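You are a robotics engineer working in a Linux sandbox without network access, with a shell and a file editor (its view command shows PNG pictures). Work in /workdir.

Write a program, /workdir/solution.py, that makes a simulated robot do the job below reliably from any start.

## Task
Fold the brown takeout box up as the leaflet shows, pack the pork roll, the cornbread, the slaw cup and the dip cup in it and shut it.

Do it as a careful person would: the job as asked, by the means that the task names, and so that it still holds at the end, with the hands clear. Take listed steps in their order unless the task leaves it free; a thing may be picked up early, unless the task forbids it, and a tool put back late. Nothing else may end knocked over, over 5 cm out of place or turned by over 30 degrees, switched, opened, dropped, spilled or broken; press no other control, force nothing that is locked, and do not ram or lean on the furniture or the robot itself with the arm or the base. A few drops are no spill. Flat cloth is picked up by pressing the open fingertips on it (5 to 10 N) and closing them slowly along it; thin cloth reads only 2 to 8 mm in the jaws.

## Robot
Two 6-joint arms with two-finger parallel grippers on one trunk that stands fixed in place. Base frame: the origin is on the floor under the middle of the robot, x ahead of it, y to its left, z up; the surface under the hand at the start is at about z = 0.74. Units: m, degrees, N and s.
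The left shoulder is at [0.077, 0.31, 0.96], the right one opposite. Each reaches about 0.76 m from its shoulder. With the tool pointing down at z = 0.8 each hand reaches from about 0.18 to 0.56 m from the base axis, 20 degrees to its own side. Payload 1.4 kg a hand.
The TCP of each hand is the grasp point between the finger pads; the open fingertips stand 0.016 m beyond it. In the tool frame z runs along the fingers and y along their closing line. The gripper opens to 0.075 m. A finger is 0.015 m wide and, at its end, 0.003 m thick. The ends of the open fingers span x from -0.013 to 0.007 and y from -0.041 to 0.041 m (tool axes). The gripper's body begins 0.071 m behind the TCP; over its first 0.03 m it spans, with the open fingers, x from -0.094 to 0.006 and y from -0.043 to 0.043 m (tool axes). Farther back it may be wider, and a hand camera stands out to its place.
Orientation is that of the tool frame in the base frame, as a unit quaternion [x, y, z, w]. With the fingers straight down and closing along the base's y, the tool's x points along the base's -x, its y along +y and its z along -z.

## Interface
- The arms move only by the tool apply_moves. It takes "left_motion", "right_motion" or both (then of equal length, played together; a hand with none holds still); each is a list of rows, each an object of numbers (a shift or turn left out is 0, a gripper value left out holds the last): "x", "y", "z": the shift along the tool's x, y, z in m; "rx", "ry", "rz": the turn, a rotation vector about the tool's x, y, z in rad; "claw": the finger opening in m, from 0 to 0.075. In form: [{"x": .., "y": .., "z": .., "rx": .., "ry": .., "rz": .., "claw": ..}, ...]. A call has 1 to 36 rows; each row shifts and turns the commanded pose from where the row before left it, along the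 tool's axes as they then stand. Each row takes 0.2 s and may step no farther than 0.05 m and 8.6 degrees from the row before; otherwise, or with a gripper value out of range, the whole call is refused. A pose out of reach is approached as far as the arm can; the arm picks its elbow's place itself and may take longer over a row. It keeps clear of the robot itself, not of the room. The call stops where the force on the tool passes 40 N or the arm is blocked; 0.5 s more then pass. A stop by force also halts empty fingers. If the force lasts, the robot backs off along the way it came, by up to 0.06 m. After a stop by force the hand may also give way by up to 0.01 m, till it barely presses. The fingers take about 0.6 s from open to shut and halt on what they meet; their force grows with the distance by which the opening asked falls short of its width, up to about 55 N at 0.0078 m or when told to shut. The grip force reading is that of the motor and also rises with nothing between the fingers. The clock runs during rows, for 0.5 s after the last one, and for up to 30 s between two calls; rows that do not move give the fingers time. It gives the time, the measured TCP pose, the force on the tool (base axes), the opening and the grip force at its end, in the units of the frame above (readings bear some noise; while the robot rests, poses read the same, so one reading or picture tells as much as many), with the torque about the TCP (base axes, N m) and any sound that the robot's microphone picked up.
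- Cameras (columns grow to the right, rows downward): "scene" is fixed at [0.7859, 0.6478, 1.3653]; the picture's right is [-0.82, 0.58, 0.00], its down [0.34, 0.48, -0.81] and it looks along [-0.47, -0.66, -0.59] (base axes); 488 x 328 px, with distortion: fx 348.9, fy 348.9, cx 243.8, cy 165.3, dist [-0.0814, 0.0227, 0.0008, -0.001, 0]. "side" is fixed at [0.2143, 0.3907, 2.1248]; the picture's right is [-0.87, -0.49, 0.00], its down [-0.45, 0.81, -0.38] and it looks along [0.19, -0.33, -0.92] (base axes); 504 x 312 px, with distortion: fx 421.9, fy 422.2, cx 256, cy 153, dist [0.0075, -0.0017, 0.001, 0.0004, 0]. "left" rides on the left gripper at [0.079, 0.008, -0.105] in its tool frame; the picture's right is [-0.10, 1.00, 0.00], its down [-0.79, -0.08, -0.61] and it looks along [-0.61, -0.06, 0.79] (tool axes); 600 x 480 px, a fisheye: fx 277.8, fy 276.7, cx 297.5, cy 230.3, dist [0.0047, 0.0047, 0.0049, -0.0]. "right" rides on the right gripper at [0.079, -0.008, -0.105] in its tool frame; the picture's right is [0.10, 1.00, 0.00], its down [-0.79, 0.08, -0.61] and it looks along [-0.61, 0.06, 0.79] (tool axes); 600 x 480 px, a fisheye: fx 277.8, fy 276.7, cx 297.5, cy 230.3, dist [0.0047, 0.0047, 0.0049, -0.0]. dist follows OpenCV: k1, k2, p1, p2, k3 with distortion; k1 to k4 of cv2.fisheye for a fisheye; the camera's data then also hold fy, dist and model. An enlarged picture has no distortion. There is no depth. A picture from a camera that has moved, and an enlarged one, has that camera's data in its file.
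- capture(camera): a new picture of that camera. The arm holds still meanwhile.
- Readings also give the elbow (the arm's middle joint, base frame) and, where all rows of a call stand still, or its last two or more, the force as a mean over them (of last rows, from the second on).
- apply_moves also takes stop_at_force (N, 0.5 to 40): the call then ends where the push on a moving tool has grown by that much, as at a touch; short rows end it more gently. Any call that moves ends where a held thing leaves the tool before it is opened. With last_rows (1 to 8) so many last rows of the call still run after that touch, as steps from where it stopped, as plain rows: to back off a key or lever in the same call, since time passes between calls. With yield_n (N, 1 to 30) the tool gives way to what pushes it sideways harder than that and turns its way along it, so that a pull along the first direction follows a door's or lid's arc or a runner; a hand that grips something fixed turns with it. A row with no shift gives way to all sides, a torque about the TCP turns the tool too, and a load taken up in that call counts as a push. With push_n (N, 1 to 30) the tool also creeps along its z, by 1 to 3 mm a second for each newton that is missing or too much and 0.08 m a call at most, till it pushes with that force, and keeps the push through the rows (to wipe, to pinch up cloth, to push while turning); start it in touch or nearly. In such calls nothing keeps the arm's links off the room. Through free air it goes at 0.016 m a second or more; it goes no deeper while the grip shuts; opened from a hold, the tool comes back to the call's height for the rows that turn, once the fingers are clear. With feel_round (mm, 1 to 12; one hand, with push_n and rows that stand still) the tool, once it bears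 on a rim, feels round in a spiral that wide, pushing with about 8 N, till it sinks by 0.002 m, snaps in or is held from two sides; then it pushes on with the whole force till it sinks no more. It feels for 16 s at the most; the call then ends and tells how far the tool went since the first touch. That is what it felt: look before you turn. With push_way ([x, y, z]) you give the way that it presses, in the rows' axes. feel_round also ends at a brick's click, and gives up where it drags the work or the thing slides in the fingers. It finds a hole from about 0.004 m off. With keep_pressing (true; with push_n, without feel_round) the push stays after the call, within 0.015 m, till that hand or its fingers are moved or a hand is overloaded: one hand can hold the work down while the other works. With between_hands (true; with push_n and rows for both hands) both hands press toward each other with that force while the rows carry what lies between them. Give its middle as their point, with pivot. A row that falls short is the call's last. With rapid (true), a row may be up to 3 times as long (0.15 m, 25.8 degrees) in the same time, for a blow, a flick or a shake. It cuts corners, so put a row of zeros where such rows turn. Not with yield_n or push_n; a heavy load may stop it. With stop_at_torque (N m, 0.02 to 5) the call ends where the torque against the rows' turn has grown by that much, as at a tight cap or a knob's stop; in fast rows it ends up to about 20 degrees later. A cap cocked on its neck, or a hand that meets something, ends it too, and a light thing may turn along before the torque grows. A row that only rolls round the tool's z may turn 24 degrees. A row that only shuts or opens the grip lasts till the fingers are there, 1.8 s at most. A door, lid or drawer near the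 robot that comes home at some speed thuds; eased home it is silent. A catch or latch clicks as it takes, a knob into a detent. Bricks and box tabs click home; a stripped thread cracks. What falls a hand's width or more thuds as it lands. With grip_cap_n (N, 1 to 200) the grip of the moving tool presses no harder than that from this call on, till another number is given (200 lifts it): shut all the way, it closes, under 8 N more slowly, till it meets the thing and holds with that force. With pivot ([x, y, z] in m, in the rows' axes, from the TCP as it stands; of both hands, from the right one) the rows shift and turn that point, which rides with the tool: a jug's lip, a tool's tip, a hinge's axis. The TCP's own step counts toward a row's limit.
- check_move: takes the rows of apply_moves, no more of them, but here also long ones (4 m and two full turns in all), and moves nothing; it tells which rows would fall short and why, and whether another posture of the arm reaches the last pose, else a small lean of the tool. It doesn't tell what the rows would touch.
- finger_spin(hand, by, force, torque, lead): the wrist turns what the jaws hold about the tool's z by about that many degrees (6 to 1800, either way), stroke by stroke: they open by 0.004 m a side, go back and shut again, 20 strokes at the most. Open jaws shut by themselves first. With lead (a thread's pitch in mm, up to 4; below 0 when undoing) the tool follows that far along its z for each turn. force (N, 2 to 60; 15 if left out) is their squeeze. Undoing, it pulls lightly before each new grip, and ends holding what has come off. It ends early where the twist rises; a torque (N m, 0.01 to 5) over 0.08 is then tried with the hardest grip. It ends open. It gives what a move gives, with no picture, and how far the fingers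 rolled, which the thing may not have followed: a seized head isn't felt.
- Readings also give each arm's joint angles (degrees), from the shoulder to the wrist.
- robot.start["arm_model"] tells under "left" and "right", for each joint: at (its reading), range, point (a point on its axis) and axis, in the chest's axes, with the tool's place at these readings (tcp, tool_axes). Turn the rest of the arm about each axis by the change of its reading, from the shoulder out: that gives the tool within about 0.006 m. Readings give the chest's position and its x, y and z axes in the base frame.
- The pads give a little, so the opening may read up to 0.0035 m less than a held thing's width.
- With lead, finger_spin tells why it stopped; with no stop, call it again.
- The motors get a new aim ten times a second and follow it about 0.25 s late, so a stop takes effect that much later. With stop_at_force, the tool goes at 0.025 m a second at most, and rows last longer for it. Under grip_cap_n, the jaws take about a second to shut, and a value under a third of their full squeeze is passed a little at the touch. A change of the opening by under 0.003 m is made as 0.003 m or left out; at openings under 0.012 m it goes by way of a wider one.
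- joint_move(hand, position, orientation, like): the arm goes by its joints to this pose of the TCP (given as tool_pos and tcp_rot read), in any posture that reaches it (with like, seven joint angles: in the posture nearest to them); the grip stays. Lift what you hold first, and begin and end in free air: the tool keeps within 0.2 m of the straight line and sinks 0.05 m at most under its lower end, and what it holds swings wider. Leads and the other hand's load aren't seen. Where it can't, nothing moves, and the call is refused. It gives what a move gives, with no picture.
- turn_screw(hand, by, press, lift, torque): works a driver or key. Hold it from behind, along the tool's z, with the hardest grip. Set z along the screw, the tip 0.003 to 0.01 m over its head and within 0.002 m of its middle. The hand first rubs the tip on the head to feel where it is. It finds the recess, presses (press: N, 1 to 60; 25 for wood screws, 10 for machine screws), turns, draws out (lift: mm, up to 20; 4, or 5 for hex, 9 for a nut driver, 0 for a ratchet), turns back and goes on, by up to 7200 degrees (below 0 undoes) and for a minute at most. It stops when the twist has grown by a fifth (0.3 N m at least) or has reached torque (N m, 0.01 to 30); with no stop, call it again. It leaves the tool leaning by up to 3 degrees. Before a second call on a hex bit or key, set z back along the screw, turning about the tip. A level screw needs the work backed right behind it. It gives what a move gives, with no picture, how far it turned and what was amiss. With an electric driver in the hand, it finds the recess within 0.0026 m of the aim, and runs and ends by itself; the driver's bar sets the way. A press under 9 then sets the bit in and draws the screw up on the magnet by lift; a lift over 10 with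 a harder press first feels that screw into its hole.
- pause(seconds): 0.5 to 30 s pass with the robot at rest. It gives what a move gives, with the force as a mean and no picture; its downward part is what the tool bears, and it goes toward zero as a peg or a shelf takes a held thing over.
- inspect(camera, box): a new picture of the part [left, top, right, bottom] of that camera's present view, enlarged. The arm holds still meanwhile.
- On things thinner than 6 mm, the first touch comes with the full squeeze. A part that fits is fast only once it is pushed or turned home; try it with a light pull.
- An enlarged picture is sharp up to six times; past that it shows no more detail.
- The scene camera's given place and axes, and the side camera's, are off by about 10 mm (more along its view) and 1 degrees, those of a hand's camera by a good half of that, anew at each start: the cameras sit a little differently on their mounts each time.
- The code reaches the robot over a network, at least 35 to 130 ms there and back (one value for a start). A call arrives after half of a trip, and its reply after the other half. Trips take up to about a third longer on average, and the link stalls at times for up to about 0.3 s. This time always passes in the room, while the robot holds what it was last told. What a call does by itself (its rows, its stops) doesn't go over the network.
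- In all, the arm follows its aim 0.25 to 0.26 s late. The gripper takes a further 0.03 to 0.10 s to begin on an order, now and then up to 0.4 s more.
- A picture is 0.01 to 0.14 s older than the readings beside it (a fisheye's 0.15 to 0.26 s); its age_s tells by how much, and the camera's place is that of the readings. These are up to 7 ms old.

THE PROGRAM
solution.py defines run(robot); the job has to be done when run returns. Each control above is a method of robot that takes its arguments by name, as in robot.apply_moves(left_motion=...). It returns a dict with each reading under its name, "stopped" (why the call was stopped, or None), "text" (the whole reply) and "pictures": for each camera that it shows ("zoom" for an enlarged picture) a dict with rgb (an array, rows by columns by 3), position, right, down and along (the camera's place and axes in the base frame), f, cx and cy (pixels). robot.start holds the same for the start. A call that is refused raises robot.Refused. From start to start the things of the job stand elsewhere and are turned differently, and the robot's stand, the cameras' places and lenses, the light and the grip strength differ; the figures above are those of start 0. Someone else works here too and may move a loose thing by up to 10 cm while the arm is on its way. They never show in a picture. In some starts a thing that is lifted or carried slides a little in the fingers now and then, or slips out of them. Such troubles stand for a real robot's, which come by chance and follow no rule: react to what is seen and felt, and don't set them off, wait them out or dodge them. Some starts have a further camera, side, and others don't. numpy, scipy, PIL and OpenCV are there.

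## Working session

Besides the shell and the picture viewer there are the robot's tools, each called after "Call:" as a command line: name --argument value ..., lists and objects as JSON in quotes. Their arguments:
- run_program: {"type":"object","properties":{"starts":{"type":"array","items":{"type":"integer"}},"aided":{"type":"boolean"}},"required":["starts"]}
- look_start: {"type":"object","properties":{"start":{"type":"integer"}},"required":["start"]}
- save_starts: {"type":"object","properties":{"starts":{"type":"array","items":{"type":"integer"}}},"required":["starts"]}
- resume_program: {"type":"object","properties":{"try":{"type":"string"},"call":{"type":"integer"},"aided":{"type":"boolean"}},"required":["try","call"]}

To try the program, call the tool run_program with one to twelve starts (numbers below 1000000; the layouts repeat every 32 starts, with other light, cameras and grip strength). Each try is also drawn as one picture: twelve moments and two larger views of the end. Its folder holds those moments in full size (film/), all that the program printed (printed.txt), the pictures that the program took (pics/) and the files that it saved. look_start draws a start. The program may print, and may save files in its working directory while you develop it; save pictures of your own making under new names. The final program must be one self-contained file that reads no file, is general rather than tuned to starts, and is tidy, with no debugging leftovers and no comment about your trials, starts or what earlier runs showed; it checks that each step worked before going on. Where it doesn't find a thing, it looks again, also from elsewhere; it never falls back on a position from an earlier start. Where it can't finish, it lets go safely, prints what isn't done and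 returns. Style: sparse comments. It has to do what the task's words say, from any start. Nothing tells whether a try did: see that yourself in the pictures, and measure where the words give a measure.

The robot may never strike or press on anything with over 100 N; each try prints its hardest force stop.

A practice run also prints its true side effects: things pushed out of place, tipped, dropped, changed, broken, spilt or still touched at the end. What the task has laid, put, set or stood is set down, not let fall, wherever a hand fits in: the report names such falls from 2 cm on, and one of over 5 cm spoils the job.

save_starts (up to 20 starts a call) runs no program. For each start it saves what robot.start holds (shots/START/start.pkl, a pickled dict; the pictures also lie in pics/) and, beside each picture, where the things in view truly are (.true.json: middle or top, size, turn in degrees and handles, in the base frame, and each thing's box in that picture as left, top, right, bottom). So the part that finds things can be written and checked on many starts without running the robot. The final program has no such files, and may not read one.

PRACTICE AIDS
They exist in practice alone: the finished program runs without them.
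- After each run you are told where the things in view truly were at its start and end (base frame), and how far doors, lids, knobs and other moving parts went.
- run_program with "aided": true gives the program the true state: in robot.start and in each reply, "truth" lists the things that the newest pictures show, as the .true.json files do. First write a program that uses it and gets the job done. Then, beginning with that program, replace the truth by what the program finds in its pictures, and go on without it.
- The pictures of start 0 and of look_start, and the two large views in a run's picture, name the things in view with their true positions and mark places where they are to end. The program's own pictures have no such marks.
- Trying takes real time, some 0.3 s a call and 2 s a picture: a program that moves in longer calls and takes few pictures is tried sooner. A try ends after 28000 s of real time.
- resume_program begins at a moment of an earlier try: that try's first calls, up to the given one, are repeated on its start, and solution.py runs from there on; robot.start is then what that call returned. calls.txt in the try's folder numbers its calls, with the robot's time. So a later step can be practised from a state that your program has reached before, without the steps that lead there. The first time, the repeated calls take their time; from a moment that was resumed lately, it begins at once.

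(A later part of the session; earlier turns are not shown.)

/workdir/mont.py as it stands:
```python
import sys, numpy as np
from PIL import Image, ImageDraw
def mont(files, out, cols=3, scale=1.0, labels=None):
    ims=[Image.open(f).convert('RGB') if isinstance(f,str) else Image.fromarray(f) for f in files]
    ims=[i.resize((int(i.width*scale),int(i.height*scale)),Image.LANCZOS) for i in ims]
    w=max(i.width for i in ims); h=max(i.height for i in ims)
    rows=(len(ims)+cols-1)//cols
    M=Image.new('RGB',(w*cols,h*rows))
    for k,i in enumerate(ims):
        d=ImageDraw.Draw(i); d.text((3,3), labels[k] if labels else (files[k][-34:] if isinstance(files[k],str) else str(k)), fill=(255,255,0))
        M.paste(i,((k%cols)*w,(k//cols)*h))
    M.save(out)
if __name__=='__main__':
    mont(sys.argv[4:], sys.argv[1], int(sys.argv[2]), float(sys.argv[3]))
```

View /workdir/m.png

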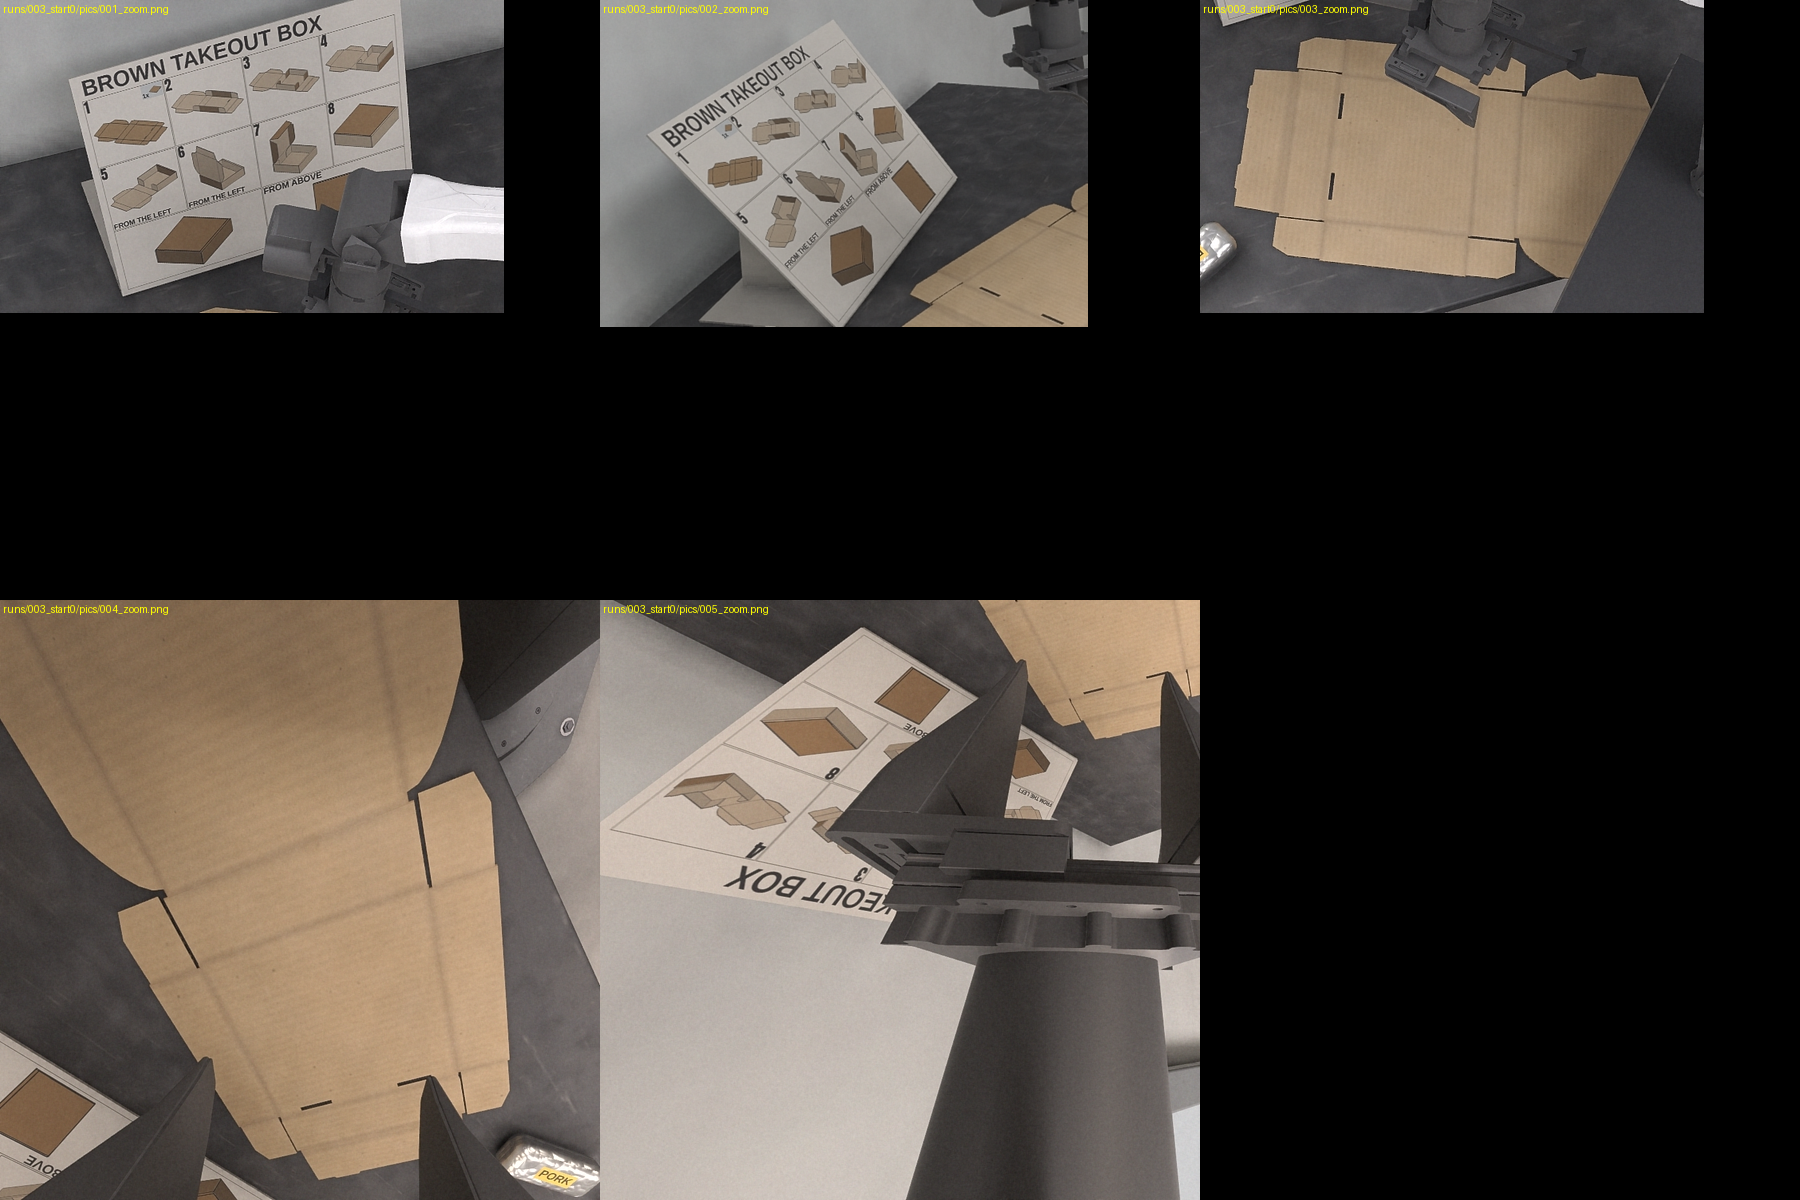

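```bash
cd /workdir; cat > solution.py <<'E'
def run(robot):
    for b in [[280,55,350,105],[320,75,390,125],[365,95,435,145],[270,95,340,145],[310,115,380,165],[345,135,415,185]]:
        r=robot.inspect(camera='scene', box=b)
E
python3 mont.py m.png 2 2 shots/9/pics/000_scene.png shots/12/pics/000_scene.png shots/9/pics/000_side.png shots/12/pics/000_side.png
```

```text
(no output)
```

View /workdir/m.png

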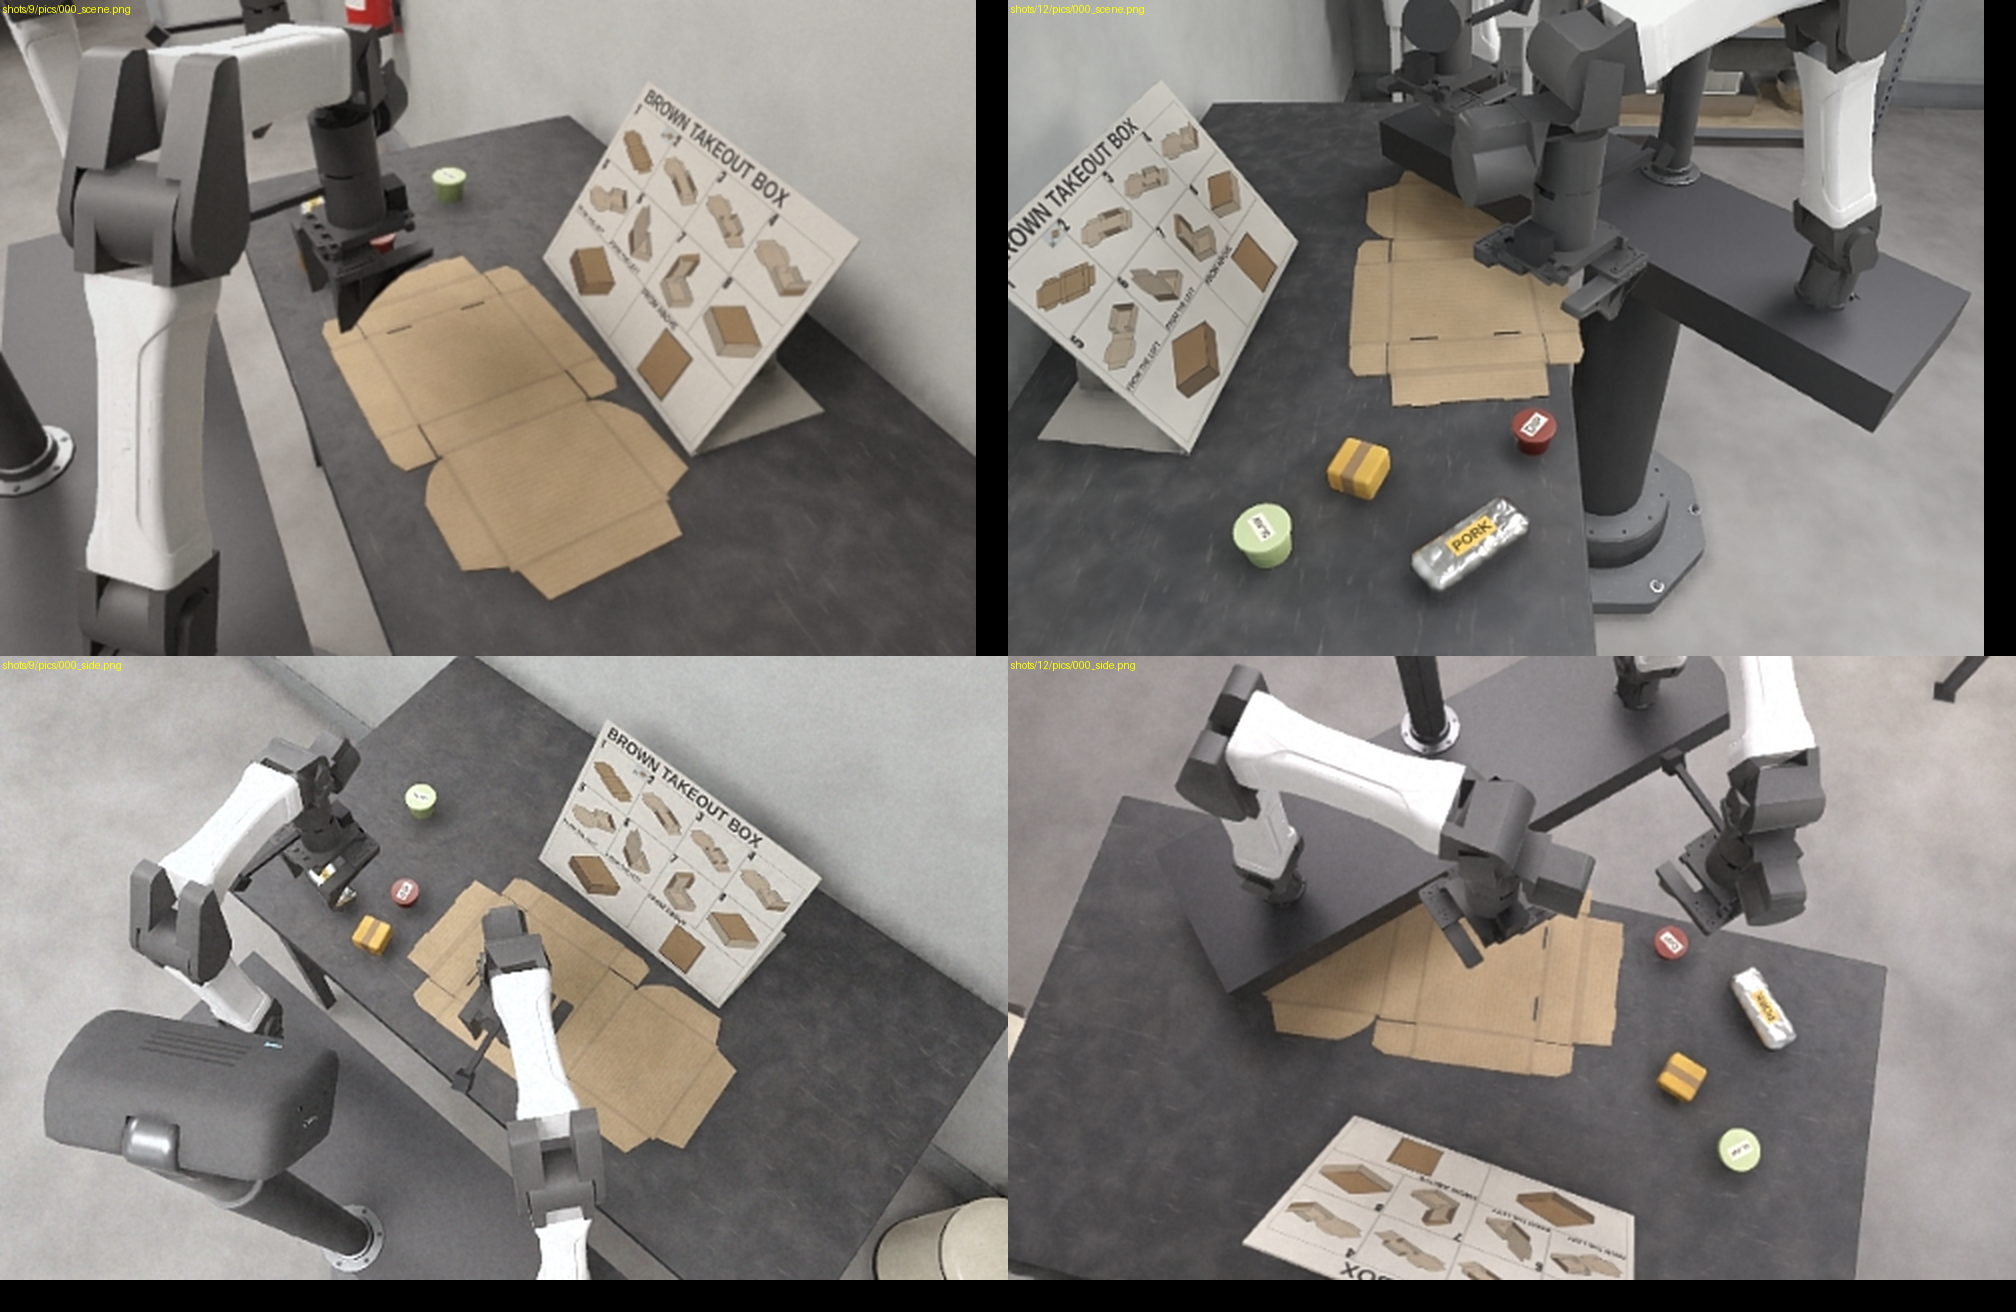

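```bash
cd /workdir; cat > solution.py <<'E'
import numpy as np
from scipy.spatial.transform import Rotation as Rot
def run(robot):
    R=Rot.from_euler('y',-35,degrees=True)*Rot.from_quat([0,1,0,0])
    r=robot.joint_move(hand='right',position=[0.55,0.0,0.93],orientation=list(R.as_quat()))
    print(r['text'])
    r=robot.capture(camera='right')
    R=Rot.from_euler('y',-15,degrees=True)*Rot.from_quat([0,1,0,0])
    r=robot.joint_move(hand='right',position=[0.5,0.0,0.9],orientation=list(R.as_quat()))
    r=robot.capture(camera='right')
    for b in [[300,55,380,110],[350,90,430,150],[280,85,360,140],[320,115,400,190]]:
        r=robot.inspect(camera='scene', box=b)
    for b in [[285,45,360,95],[335,65,410,115],[275,65,350,115],[320,90,395,140]]:
        r=robot.inspect(camera='side', box=b)
E

```

```text
(no output)
```

Call:
run_program --starts '[9]' --aided true

```text
start 9: the program crashed; ended at 2 s after 3 calls; force stops 0; side effects: none; picture: runs/004_start9/film.png
truly, at the start (base frame, m): brown takeout box middle [0.449, 0.086, 0.741], turned -177.0 degrees; pork roll middle [0.354, 0.489, 0.759], turned -103.0 degrees; brown takeout box inside top [0.449, 0.084, 0.743], turned -177.0 degrees; cornbread middle [0.329, 0.351, 0.757], turned -164.0 degrees; slaw cup middle [0.585, 0.473, 0.76], turned -68.0 degrees; dip cup middle [0.425, 0.362, 0.756], turned 15.0 degrees; brown takeout box right back ear middle [0.328, -0.038, 0.741], turned to 0.0 degrees (shut 90.0, open 0.0); brown takeout box right side middle [0.321, 0.079, 0.741], turned to 0.0 degrees (shut 90.0, open 0.0); brown takeout box right lid wing middle [0.344, -0.155, 0.741], turned to 0.0 degrees (shut 90.0, open 0.0); brown takeout box back wall middle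 [0.455, -0.032, 0.741], turned to -0.0 degrees (shut 90.0, open 0.0); brown takeout box right front ear middle [0.315, 0.196, 0.741], turned to -0.0 degrees (shut 90.0, open 0.0); brown takeout box lid middle [0.462, -0.145, 0.741], turned to 0.0 degrees (shut 90.0, open 0.0); brown takeout box inner wall middle [0.44, 0.263, 0.741], turned to -0.0 degrees (shut 90.0, open 0.0); brown takeout box wall top middle [0.441, 0.234, 0.741], turned to -0.0 degrees (shut 90.0, open 0.0); brown takeout box front wall middle [0.443, 0.204, 0.741], turned to -0.0 degrees (shut 90.0, open 0.0); brown takeout box left back ear middle [0.583, -0.025, 0.741], turned to 0.0 degrees (shut 90.0, open 0.0)
truly, at the end (base frame, m): brown takeout box middle [0.449, 0.086, 0.741], turned -177.0 degrees; pork roll middle [0.354, 0.489, 0.759], turned -103.0 degrees; brown takeout box inside top [0.449, 0.084, 0.743], turned -177.0 degrees; cornbread middle [0.329, 0.351, 0.757], turned -164.0 degrees; slaw cup middle [0.585, 0.473, 0.76], turned -68.0 degrees; dip cup middle [0.425, 0.362, 0.756], turned 15.0 degrees; brown takeout box left back ear middle [0.583, -0.025, 0.741], turned to 0.0 degrees (shut 90.0, open 0.0); leaflet middle [0.727, 0.018, 0.873], turned -93.0 degrees; brown takeout box left side middle [0.577, 0.093, 0.741], turned to 0.0 degrees (shut 90.0, open 0.0); brown takeout box back wall middle [0.455, -0.032, 0.741], turned to -0.0 degrees (shut 90.0, open 0.0); brown takeout box left lid wing middle [0.579, -0.142, 0.741], turned to 0.0 degrees (shut 90.0, open 0.0); brown takeout box lid middle [0.462, -0.145, 0.741], turned to 0.0 degrees (shut 90.0, open 0.0); brown takeout box left front ear middle [0.571, 0.21, 0.741], turned to -0.0 degrees (shut 90.0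, open 0.0); brown takeout box right back ear middle [0.328, -0.038, 0.741], turned to 0.0 degrees (shut 90.0, open 0.0); brown takeout box front wall middle [0.443, 0.204, 0.741], turned to -0.0 degrees (shut 90.0, open 0.0); brown takeout box right side middle [0.321, 0.079, 0.741], turned to 0.0 degrees (shut 90.0, open 0.0)
truly, parts that move: brown takeout box right back ear turns from 90 (shut) to 0 (open) degrees: 0 at the start, 0 to 0 on the way, 0 at the end; brown takeout box right side turns from 90 (shut) to 0 (open) degrees: 0 at the start, 0 to 0 on the way, 0 at the end; brown takeout box right lid wing turns from 90 (shut) to 0 (open) degrees: 0 at the start, 0 to 0 on the way, 0 at the end; brown takeout box back wall turns from 90 (shut) to 0 (open) degrees: -0 at the start, -0 to -0 on the way, -0 at the end; brown takeout box right front ear turns from 90 (shut) to 0 (open) degrees: -0 at the start, -0 to -0 on the way, -0 at the end; brown takeout box lid turns from 90 (shut) to 0 (open) degrees: 0 at the start, 0 to 0 on the way, 0 at the end; brown takeout box inner wall turns from 90 (shut) to 0 (open) degrees: -0 at the start, -0 to -0 on the way, -0 at the end; brown takeout box wall top turns from 90 (shut) to 0 (open) degrees: -0 at the start, -0 to -0 on the way, -0 at the end
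t: 1.3
left_tool_pos: [0.2743, 0.3691, 0.9974]
left_tcp_rot: [0.006, 1.0, -0.005, 0.002]
left_wrist_force: [0.1, 0.3, -0.6]
left_wrist_torque: [-0.01, -0.03, -0.03]
left_gripper_width: 0.075
left_finger_force: 0.1
left_joint angles: [-15.2, -1.1, 0.0, 101.7, 79.3, 89.5, -15.9]
left_elbow: [0.0739, 0.3041, 1.2239]
right_tool_pos: [0.5486, 0.0009, 0.9363]
right_tcp_rot: [0.002, 0.953, 0.007, 0.302]
right_wrist_force: [-8.2, -6.0, -2.6]
right_wrist_torque: [0.09, -0.01, -0.01]
right_gripper_width: 0.075
right_finger_force: 0.0
right_joint angles: [34.8, 56.0, 0.0, 35.4, 58.2, 108.6, 30.0]
right_elbow: [0.256, -0.1629, 1.107]
chest position: [-0.0, 0.0, 0.9598]
chest axes: [[1.0, 0.0, 0.0], [0.0, 1.0, 0.0], [0.0, 0.0, 1.0]]
Traceback (most recent call last):
  File "solution.py", line 9, in run
    r=robot.joint_move(hand='right',position=[0.5,0.0,0.9],orientation=list(R.as_quat()))
Refused: it found no way there; nothing moved
```

```bash
cd /workdir; cat > solution.py <<'E'
def run(robot):
    for b in [[300,55,380,110],[350,90,430,150],[280,85,360,140],[320,115,400,190]]:
        r=robot.inspect(camera='scene', box=b)
    for b in [[285,45,360,95],[335,65,410,115],[275,65,350,115],[320,90,395,140]]:
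        r=robot.inspect(camera='side', box=b)
E
ls runs/004_start9/pics; grep -h -o '"name": "[^"]*"' shots/*/pics/*.true.json | sort | uniq -c
```

```text
000_left.json
000_left.png
000_right.json
000_right.png
000_scene.json
000_scene.png
000_side.json
000_side.png
002_right.json
002_right.png
    124 "name": "brown takeout box back wall"
    116 "name": "brown takeout box front wall"
    104 "name": "brown takeout box inner wall"
    124 "name": "brown takeout box inside"
    104 "name": "brown takeout box left back ear"
     84 "name": "brown takeout box left front ear"
     24 "name": "brown takeout box left lid wing"
    112 "name": "brown takeout box left side"
      8 "name": "brown takeout box lid flap"
     52 "name": "brown takeout box lid"
    108 "name": "brown takeout box right back ear"
    108 "name": "brown takeout box right front ear"
     44 "name": "brown takeout box right lid wing"
    120 "name": "brown takeout box right side"
    112 "name": "brown takeout box wall top"
    124 "name": "brown takeout box"
    124 "name": "cornbread"
    124 "name": "dip cup"
     16 "name": "leaflet"
    124 "name": "pork roll"
    124 "name": "slaw cup"
```

Call:
run_program --starts '[9]'

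```text
start 9: the program ran to its end; ended at 1 s after 8 calls; force stops 0; side effects: none; picture: runs/005_start9/film.png
truly, at the start (base frame, m): brown takeout box middle [0.449, 0.086, 0.741], turned -177.0 degrees; pork roll middle [0.354, 0.489, 0.759], turned -103.0 degrees; brown takeout box inside top [0.449, 0.084, 0.743], turned -177.0 degrees; cornbread middle [0.329, 0.351, 0.757], turned -164.0 degrees; slaw cup middle [0.585, 0.473, 0.76], turned -68.0 degrees; dip cup middle [0.425, 0.362, 0.756], turned 15.0 degrees; brown takeout box right back ear middle [0.328, -0.038, 0.741], turned to 0.0 degrees (shut 90.0, open 0.0); brown takeout box right side middle [0.321, 0.079, 0.741], turned to 0.0 degrees (shut 90.0, open 0.0); brown takeout box right lid wing middle [0.344, -0.155, 0.741], turned to 0.0 degrees (shut 90.0, open 0.0); brown takeout box back wall middle [0.455, -0.032, 0.741], turned to -0.0 degrees (shut 90.0, open 0.0); brown takeout box right front ear middle [0.315, 0.196, 0.741], turned to -0.0 degrees (shut 90.0, open 0.0); brown takeout box lid middle [0.462, -0.145, 0.741], turned to 0.0 degrees (shut 90.0, open 0.0); brown takeout box inner wall middle [0.44, 0.263, 0.741], turned to -0.0 degrees (shut 90.0, open 0.0); brown takeout box wall top middle [0.441, 0.234, 0.741], turned to -0.0 degrees (shut 90.0, open 0.0); brown takeout box front wall middle [0.443, 0.204, 0.741], turned to -0.0 degrees (shut 90.0, open 0.0); brown takeout box left back ear middle [0.583, -0.025, 0.741], turned to 0.0 degrees (shut 90.0, open 0.0)
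truly, at the end (base frame, m): brown takeout box middle [0.449, 0.086, 0.741], turned -177.0 degrees; pork roll middle [0.354, 0.489, 0.759], turned -103.0 degrees; brown takeout box inside top [0.449, 0.084, 0.743], turned -177.0 degrees; cornbread middle [0.329, 0.351, 0.757], turned -164.0 degrees; slaw cup middle [0.585, 0.473, 0.76], turned -68.0 degrees; dip cup middle [0.425, 0.362, 0.756], turned 15.0 degrees; brown takeout box right back ear middle [0.328, -0.038, 0.741], turned to 0.0 degrees (shut 90.0, open 0.0); brown takeout box right side middle [0.321, 0.079, 0.741], turned to 0.0 degrees (shut 90.0, open 0.0); brown takeout box right lid wing middle [0.344, -0.155, 0.741], turned to 0.0 degrees (shut 90.0, open 0.0); brown takeout box back wall middle [0.455, -0.032, 0.741], turned to -0.0 degrees (shut 90.0, open 0.0); brown takeout box right front ear middle [0.315, 0.196, 0.741], turned to -0.0 degrees (shut 90.0, open 0.0); brown takeout box lid middle [0.462, -0.145, 0.741], turned to 0.0 degrees (shut 90.0, open 0.0); brown takeout box inner wall middle [0.44, 0.263, 0.741], turned to -0.0 degrees (shut 90.0, open 0.0); brown takeout box wall top middle [0.441, 0.234, 0.741], turned to -0.0 degrees (shut 90.0, open 0.0); brown takeout box front wall middle [0.443, 0.204, 0.741], turned to -0.0 degrees (shut 90.0, open 0.0); brown takeout box left back ear middle [0.583, -0.025, 0.741], turned to 0.0 degrees (shut 90.0, open 0.0)
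truly, parts that move: brown takeout box right back ear turns from 90 (shut) to 0 (open) degrees: 0 at the start, 0 to 0 on the way, 0 at the end; brown takeout box right side turns from 90 (shut) to 0 (open) degrees: 0 at the start, 0 to 0 on the way, 0 at the end; brown takeout box right lid wing turns from 90 (shut) to 0 (open) degrees: 0 at the start, 0 to 0 on the way, 0 at the end; brown takeout box back wall turns from 90 (shut) to 0 (open) degrees: -0 at the start, -0 to -0 on the way, -0 at the end; brown takeout box right front ear turns from 90 (shut) to 0 (open) degrees: -0 at the start, -0 to -0 on the way, -0 at the end; brown takeout box lid turns from 90 (shut) to 0 (open) degrees: 0 at the start, 0 to 0 on the way, 0 at the end; brown takeout box inner wall turns from 90 (shut) to 0 (open) degrees: -0 at the start, -0 to -0 on the way, -0 at the end; brown takeout box wall top turns from 90 (shut) to 0 (open) degrees: -0 at the start, -0 to -0 on the way, -0 at the end
```

```bash
cd /workdir; python3 mont.py m.png 2 1.6 runs/005_start9/pics/00[5-8]_zoom*.png; python3 mont.py m2.png 2 1.6 runs/005_start9/pics/00[1-4]_zoom*.png
```

```text
(no output)
```

View /workdir/m2.png

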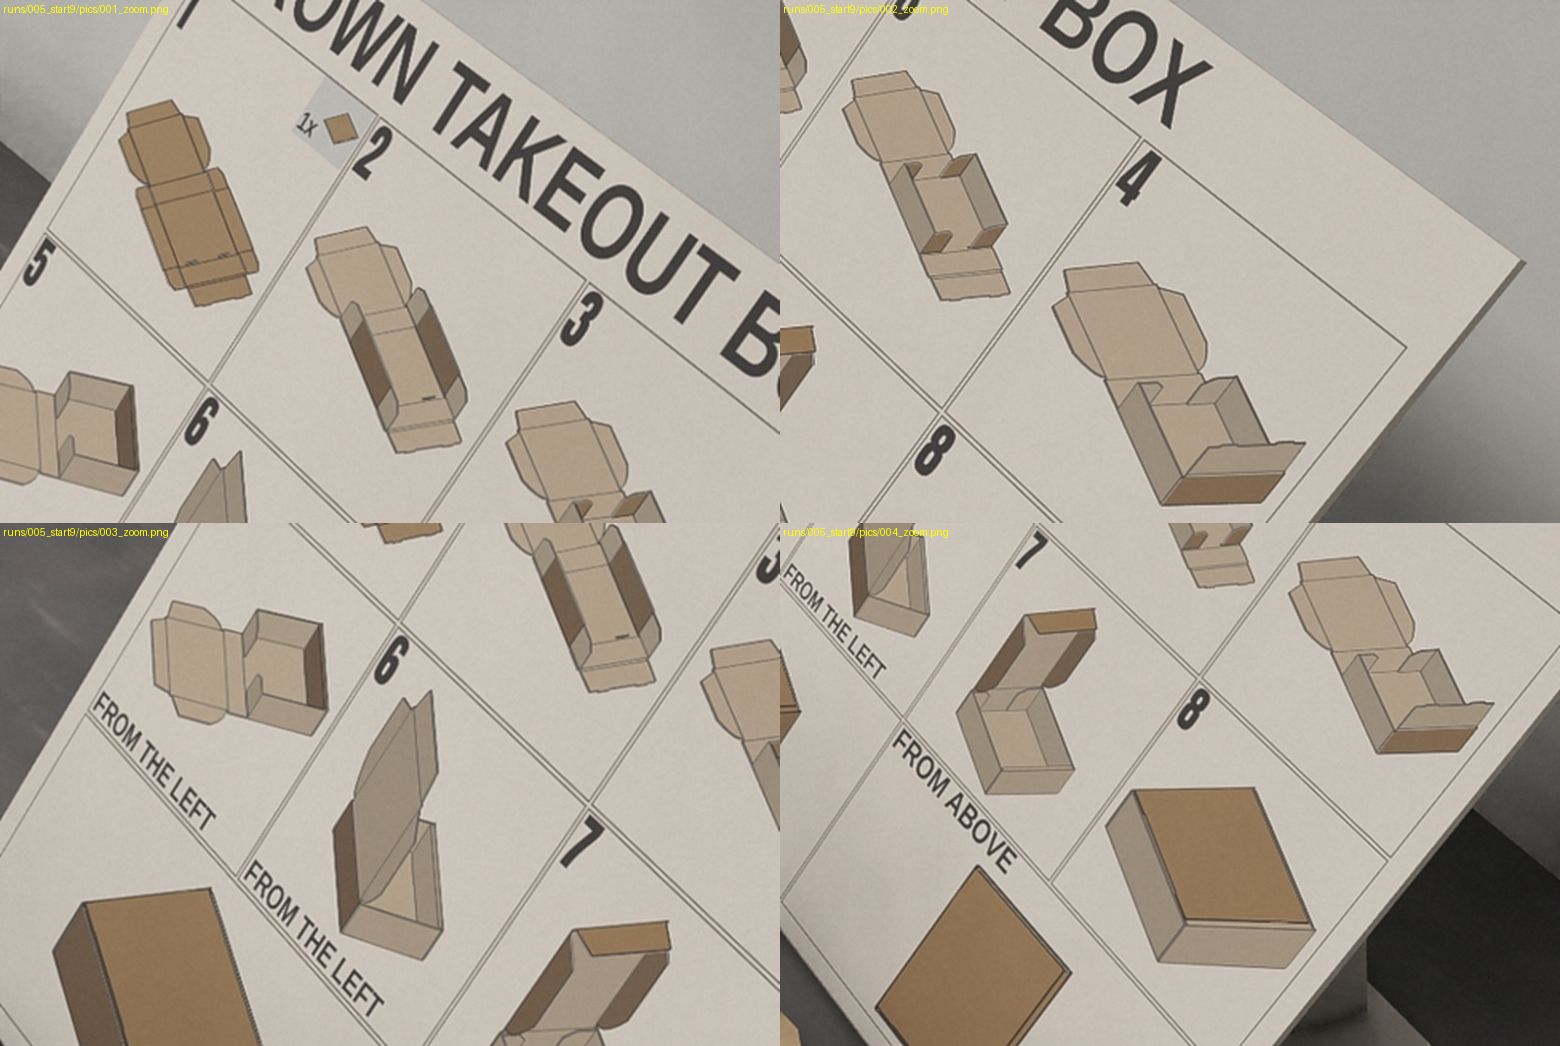

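View /workdir/runs/004_start9/pics/002_right.png

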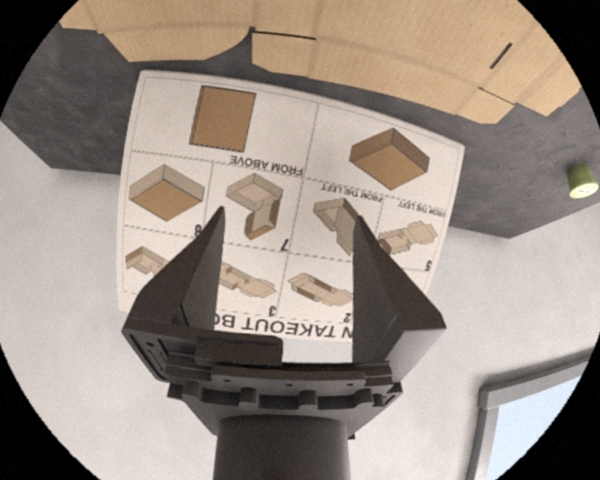

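```bash
cd /workdir; pip list 2>/dev/null; cat > geo.py <<'E'
import pickle, json, glob, numpy as np
acc={}
lay=[]
for s in range(31):
    th={}
    for f in glob.glob(f'shots/{s}/pics/*.true.json'):
        for t in json.load(open(f))['things']: th[t['name']]=t
    b=th['brown takeout box']; c=np.array(b['centre']); a=np.radians(b['yaw'])
    R=np.array([[np.cos(a),-np.sin(a),0],[np.sin(a),np.cos(a),0],[0,0,1]])
    for n,t in th.items():
        if 'pivot' in t:
            acc.setdefault(n,[]).append(np.r_[R.T@(np.array(t['centre'])-c),R.T@(np.array(t['pivot'])-c),R.T@np.array(t['axis']),R.T@(np.array(t.get('handles',[c])[0])-c), t['shut_open']])
    f=lambda n: np.round((R.T@(np.array(th[n]['centre'])-c))[:2],2) if n in th else None
    print(s,b['centre'],b['yaw'],'| pork',f('pork roll'),'corn',f('cornbread'),'slaw',f('slaw cup'),'dip',f('dip cup'),'leaf',f('leaflet'), (th['leaflet']['yaw']-b['yaw'])%360 if 'leaflet' in th else '', 'robot',np.round(R.T@(-c),2)[:2])
np.set_printoptions(suppress=True,linewidth=200)
for n,v in acc.items(): print(n[18:].ljust(18),np.round(np.mean(v,0),4))
E
python3 geo.py
```

```text
0 [0.413, -0.205, 0.741] 112.0 | pork [ 0.19 -0.24] corn [ 0.15 -0.41] slaw [ 0.06 -0.31] dip [ 0.29 -0.36] leaf None  robot [0.34 0.31]
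1 [0.262, -0.167, 0.741] 126.0 | pork [ 0.14 -0.43] corn [ 0.06 -0.49] slaw [-0.08 -0.42] dip [ 0.08 -0.31] leaf None  robot [0.29 0.11]
2 [0.401, -0.172, 0.741] 170.0 | pork [ 0.15 -0.36] corn [ 0.14 -0.21] slaw [-0.11 -0.33] dip [ 0.04 -0.35] leaf None  robot [ 0.42 -0.1 ]
3 [0.316, -0.149, 0.741] 138.0 | pork [ 0.07 -0.37] corn [-0.03 -0.35] slaw [-0.09 -0.48] dip [-0.16 -0.23] leaf None  robot [0.33 0.1 ]
4 [0.414, -0.098, 0.741] 133.0 | pork [ 0.11 -0.42] corn [-0.01 -0.45] slaw [ 0.12 -0.3 ] dip [-0.05 -0.36] leaf None  robot [0.35 0.24]
5 [0.412, -0.205, 0.741] 143.0 | pork [ 0.31 -0.36] corn [ 0.26 -0.2 ] slaw [ 0.02 -0.41] dip [ 0.13 -0.25] leaf None  robot [0.45 0.08]
6 [0.343, -0.094, 0.741] 159.0 | pork [-0.16 -0.48] corn [-0.18 -0.32] slaw [-0.31 -0.19] dip [-0.08 -0.34] leaf None  robot [0.35 0.04]
7 [0.324, -0.173, 0.741] 143.0 | pork [-0.22 -0.31] corn [-0.03 -0.35] slaw [-0.18 -0.15] dip [-0.07 -0.27] leaf None  robot [0.36 0.06]
8 [0.379, -0.104, 0.741] 140.0 | pork [ 0.06 -0.35] corn [-0.07 -0.29] slaw [-0.11 -0.38] dip [-0.22 -0.25] leaf [-0.27  0.17] 89.0 robot [0.36 0.16]
9 [0.449, 0.086, 0.741] -177.0 | pork [ 0.07 -0.41] corn [ 0.11 -0.27] slaw [-0.16 -0.38] dip [ 0.01 -0.28] leaf None  robot [0.45 0.06]
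10 [0.312, -0.218, 0.741] 149.0 | pork [-0.12 -0.41] corn [-0.19 -0.32] slaw [-0.08 -0.27] dip [ 0.03 -0.28] leaf None  robot [ 0.38 -0.03]
11 [0.361, -0.073, 0.741] 149.0 | pork [-0.05 -0.28] corn [-0.19 -0.3 ] slaw [-0.06 -0.47] dip [-0.15 -0.19] leaf None  robot [0.35 0.12]
12 [0.282, -0.106, 0.741] 141.0 | pork [-0.02 -0.42] corn [-0.13 -0.31] slaw [-0.22 -0.39] dip [ 0.06 -0.27] leaf None  robot [0.29 0.1 ]
13 [0.377, -0.191, 0.741] 163.0 | pork [ 0.11 -0.38] corn [ 0.15 -0.24] slaw [-0.12 -0.35] dip [-0.13 -0.5 ] leaf None  robot [ 0.42 -0.07]
14 [0.322, -0.121, 0.741] 150.0 | pork [-0.01 -0.35] corn [-0.15 -0.41] slaw [-0.22 -0.27] dip [ 0.07 -0.26] leaf None  robot [0.34 0.06]
15 [0.315, -0.218, 0.741] 129.0 | pork [ 0.12 -0.44] corn [ 0.14 -0.28] slaw [ 0.01 -0.3 ] dip [-0.08 -0.4 ] leaf None  robot [0.37 0.11]
16 [0.454, 0.038, 0.741] 131.0 | pork [-0.2 -0.2] corn [-0.06 -0.33] slaw [ 0.1  -0.38] dip [ 0.06 -0.26] leaf None  robot [0.27 0.37]
17 [0.412, -0.213, 0.741] 175.0 | pork [-0.06 -0.26] corn [ 0.09 -0.28] slaw [-0.13 -0.41] dip [-0.01 -0.43] leaf None  robot [ 0.43 -0.18]
18 [0.409, -0.213, 0.741] -179.0 | pork [-0.23 -0.35] corn [ 0.06 -0.27] slaw [-0.08 -0.33] dip [ 0.04 -0.41] leaf None  robot [ 0.41 -0.22]
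19 [0.455, -0.292, 0.741] -157.0 | pork [-0.04 -0.31] corn [-0.25 -0.31] slaw [-0.23 -0.41] dip [-0.13 -0.45] leaf None  robot [ 0.3  -0.45]
20 [0.389, -0.099, 0.741] 131.0 | pork [ 0.1  -0.41] corn [-0.04 -0.41] slaw [ 0.11 -0.31] dip [ 0.03 -0.32] leaf None  robot [0.33 0.23]
21 [0.431, -0.234, 0.741] 158.0 | pork [ 0.14 -0.46] corn [ 0.07 -0.29] slaw [ 0.01 -0.4 ] dip [-0.05 -0.27] leaf None  robot [ 0.49 -0.06]
22 [0.3, -0.13, 0.741] 123.0 | pork [ 0.1  -0.33] corn [ 0.17 -0.22] slaw [-0.16 -0.31] dip [-0.03 -0.29] leaf None  robot [0.27 0.18]
23 [0.346, -0.231, 0.741] 169.0 | pork [-0.01 -0.37] corn [-0.13 -0.32] slaw [ 0.1  -0.27] dip [-0.06 -0.5 ] leaf None  robot [ 0.38 -0.16]
24 [0.304, -0.125, 0.741] 120.0 | pork [ 0.11 -0.28] corn [-0.01 -0.42] slaw [-0.12 -0.33] dip [ 0.19 -0.16] leaf [-0.33  0.04] 98.0 robot [0.26 0.2 ]
25 [0.354, -0.152, 0.741] 136.0 | pork [-0.04 -0.29] corn [-0.15 -0.35] slaw [ 0.09 -0.26] dip [-0.03 -0.43] leaf None  robot [0.36 0.14]
26 [0.45, -0.268, 0.741] -176.0 | pork [-0.14 -0.43] corn [-0.03 -0.36] slaw [ 0.02 -0.27] dip [ 0.01 -0.5 ] leaf None  robot [ 0.43 -0.3 ]
27 [0.36, -0.144, 0.741] 123.0 | pork [ 0.14 -0.22] corn [ 0.   -0.31] slaw [ 0.2  -0.31] dip [ 0.17 -0.14] leaf None  robot [0.32 0.22]
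28 [0.275, -0.156, 0.741] 137.0 | pork [ 0.02 -0.33] corn [-0.03 -0.45] slaw [-0.2  -0.36] dip [-0.2  -0.24] leaf [-0.34  0.06] 91.0 robot [0.31 0.07]
29 [0.28, -0.227, 0.741] 142.0 | pork [-0.05 -0.46] corn [ 0.07 -0.31] slaw [-0.05 -0.3 ] dip [-0.17 -0.28] leaf [-0.32  0.09] 76.0 robot [ 0.36 -0.01]
30 [0.473, -0.165, 0.741] 155.0 | pork [ 0.13 -0.34] corn [ 0.18 -0.18] slaw [-0.01 -0.29] dip [ 0.23 -0.25] leaf None  robot [0.5  0.05]
back wall          [ 0.0001  0.1184  0.      0.0001  0.0918  0.      1.0002 -0.0005  0.      0.      0.      0.     90.      0.    ]
right back ear     [ 0.1281  0.1176  0.      0.1289  0.0884  0.      1.0005 -0.0009  0.      0.1238  0.1404  0.     90.      0.    ]
right side         [ 0.1282  0.0002  0.      0.1016  0.0002  0.     -0.0006 -1.0002  0.      0.      0.      0.     90.      0.    ]
left back ear      [-0.1281  0.1177  0.     -0.1287  0.0883  0.      1.0001 -0.0004  0.     -0.1174  0.1403  0.     90.      0.    ]
lid                [-0.      0.2315  0.      0.0001  0.1447  0.      1.0007 -0.0016  0.      0.      0.      0.     90.      0.    ]
left side          [-0.1281  0.0001  0.     -0.1015  0.0001  0.      0.0004  1.      0.      0.      0.      0.     90.      0.    ]
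right lid wing     [ 0.1176  0.235   0.      0.0968  0.2315  0.     -0.0006 -1.0014  0.      0.1339  0.2473  0.     90.      0.    ]
front wall         [ 0.0001 -0.1182  0.      0.0001 -0.0915  0.     -1.0002  0.0004  0.      0.      0.      0.     90.      0.    ]
left lid wing      [-0.118   0.2349  0.     -0.0971  0.2317  0.      0.0003  1.0002  0.     -0.1343  0.2473  0.     90.      0.    ]
right front ear    [ 0.1281 -0.1175  0.      0.1288 -0.0882  0.     -1.0004  0.0006  0.      0.1238 -0.1401  0.     90.      0.    ]
wall top           [-0.     -0.148   0.      0.0002 -0.1446  0.     -1.      0.0005  0.      0.      0.      0.     90.      0.    ]
inner wall         [ 0.0001 -0.1773  0.      0.0002 -0.1513  0.     -1.0001  0.0003  0.      0.0001 -0.1956  0.     90.      0.    ]
left front ear     [-0.128  -0.1176  0.     -0.1287 -0.0881  0.     -0.9998  0.      0.     -0.1173 -0.1402  0.     90.      0.    ]
lid flap           [ 0.0001  0.3399  0.     -0.0004  0.3176  0.      1.0006 -0.0017  0.     -0.0001  0.3545  0.     90.      0.    ]
```

```bash
cd /workdir; mkdir -p dev; cat > dev/cam.py <<'E'
import numpy as np, cv2, json
from PIL import Image
def load(f):
    c=json.load(open(f.replace('.png','.json'))); c['rgb']=np.array(Image.open(f).convert('RGB')); return c
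def project(c,P):
    P=np.asarray(P,float); Rm=np.array([c['right'],c['down'],c['along']],float)
    Q=(P-np.array(c['position']))@Rm.T
    x,y,z=Q[...,0],Q[...,1],Q[...,2]
    d=c.get('dist')
    if c.get('model')=='fisheye':
        r=np.hypot(x,y); th=np.arctan2(r,z); t2=th*th
        s=th*(1+t2*(d[0]+t2*(d[1]+t2*(d[2]+t2*d[3]))))/np.maximum(r,1e-9)
        u,v=x*s,y*s
    else:
        z=np.maximum(z,1e-4); u,v=x/z,y/z
        if d is not None:
            r2=u*u+v*v; k=1+r2*(d[0]+r2*(d[1]+r2*d[4]))
            u,v=u*k+2*d[2]*u*v+d[3]*(r2+2*u*u), v*k+d[2]*(r2+2*v*v)+2*d[3]*u*v
    return np.stack([c['cx']+c['f']*u, c['cy']+c.get('fy',c['f'])*v],-1)
def ortho(c,cen,yaw,xr,yr,res,z=0.743):
    xs=np.arange(xr[0],xr[1],res); ys=np.arange(yr[0],yr[1],res)
    X,Y=np.meshgrid(xs,ys,indexing='ij'); a=np.radians(yaw)
    P=np.stack([cen[0]+X*np.cos(a)-Y*np.sin(a),cen[1]+X*np.sin(a)+Y*np.cos(a),0*X+z],-1)
    uv=project(c,P).astype(np.float32)
    return cv2.remap(c['rgb'],uv[...,0],uv[...,1],cv2.INTER_LINEAR)
E
cat > t.py <<'E'
import sys; sys.path.insert(0,'dev')
from cam import *; from mont import mont
import glob
ims=[]
for s in range(31):
    c=load(f'shots/{s}/pics/000_side.png')
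    im=ortho(c,[0,0],180,[-1.1,0.1],[-0.8,0.8],0.005,0.74)
    ims.append(im)
mont(ims,'m.png',6)
E
python3 t.py; ls shots/*/pics/000_side.png | wc -l
```

```text
31
```

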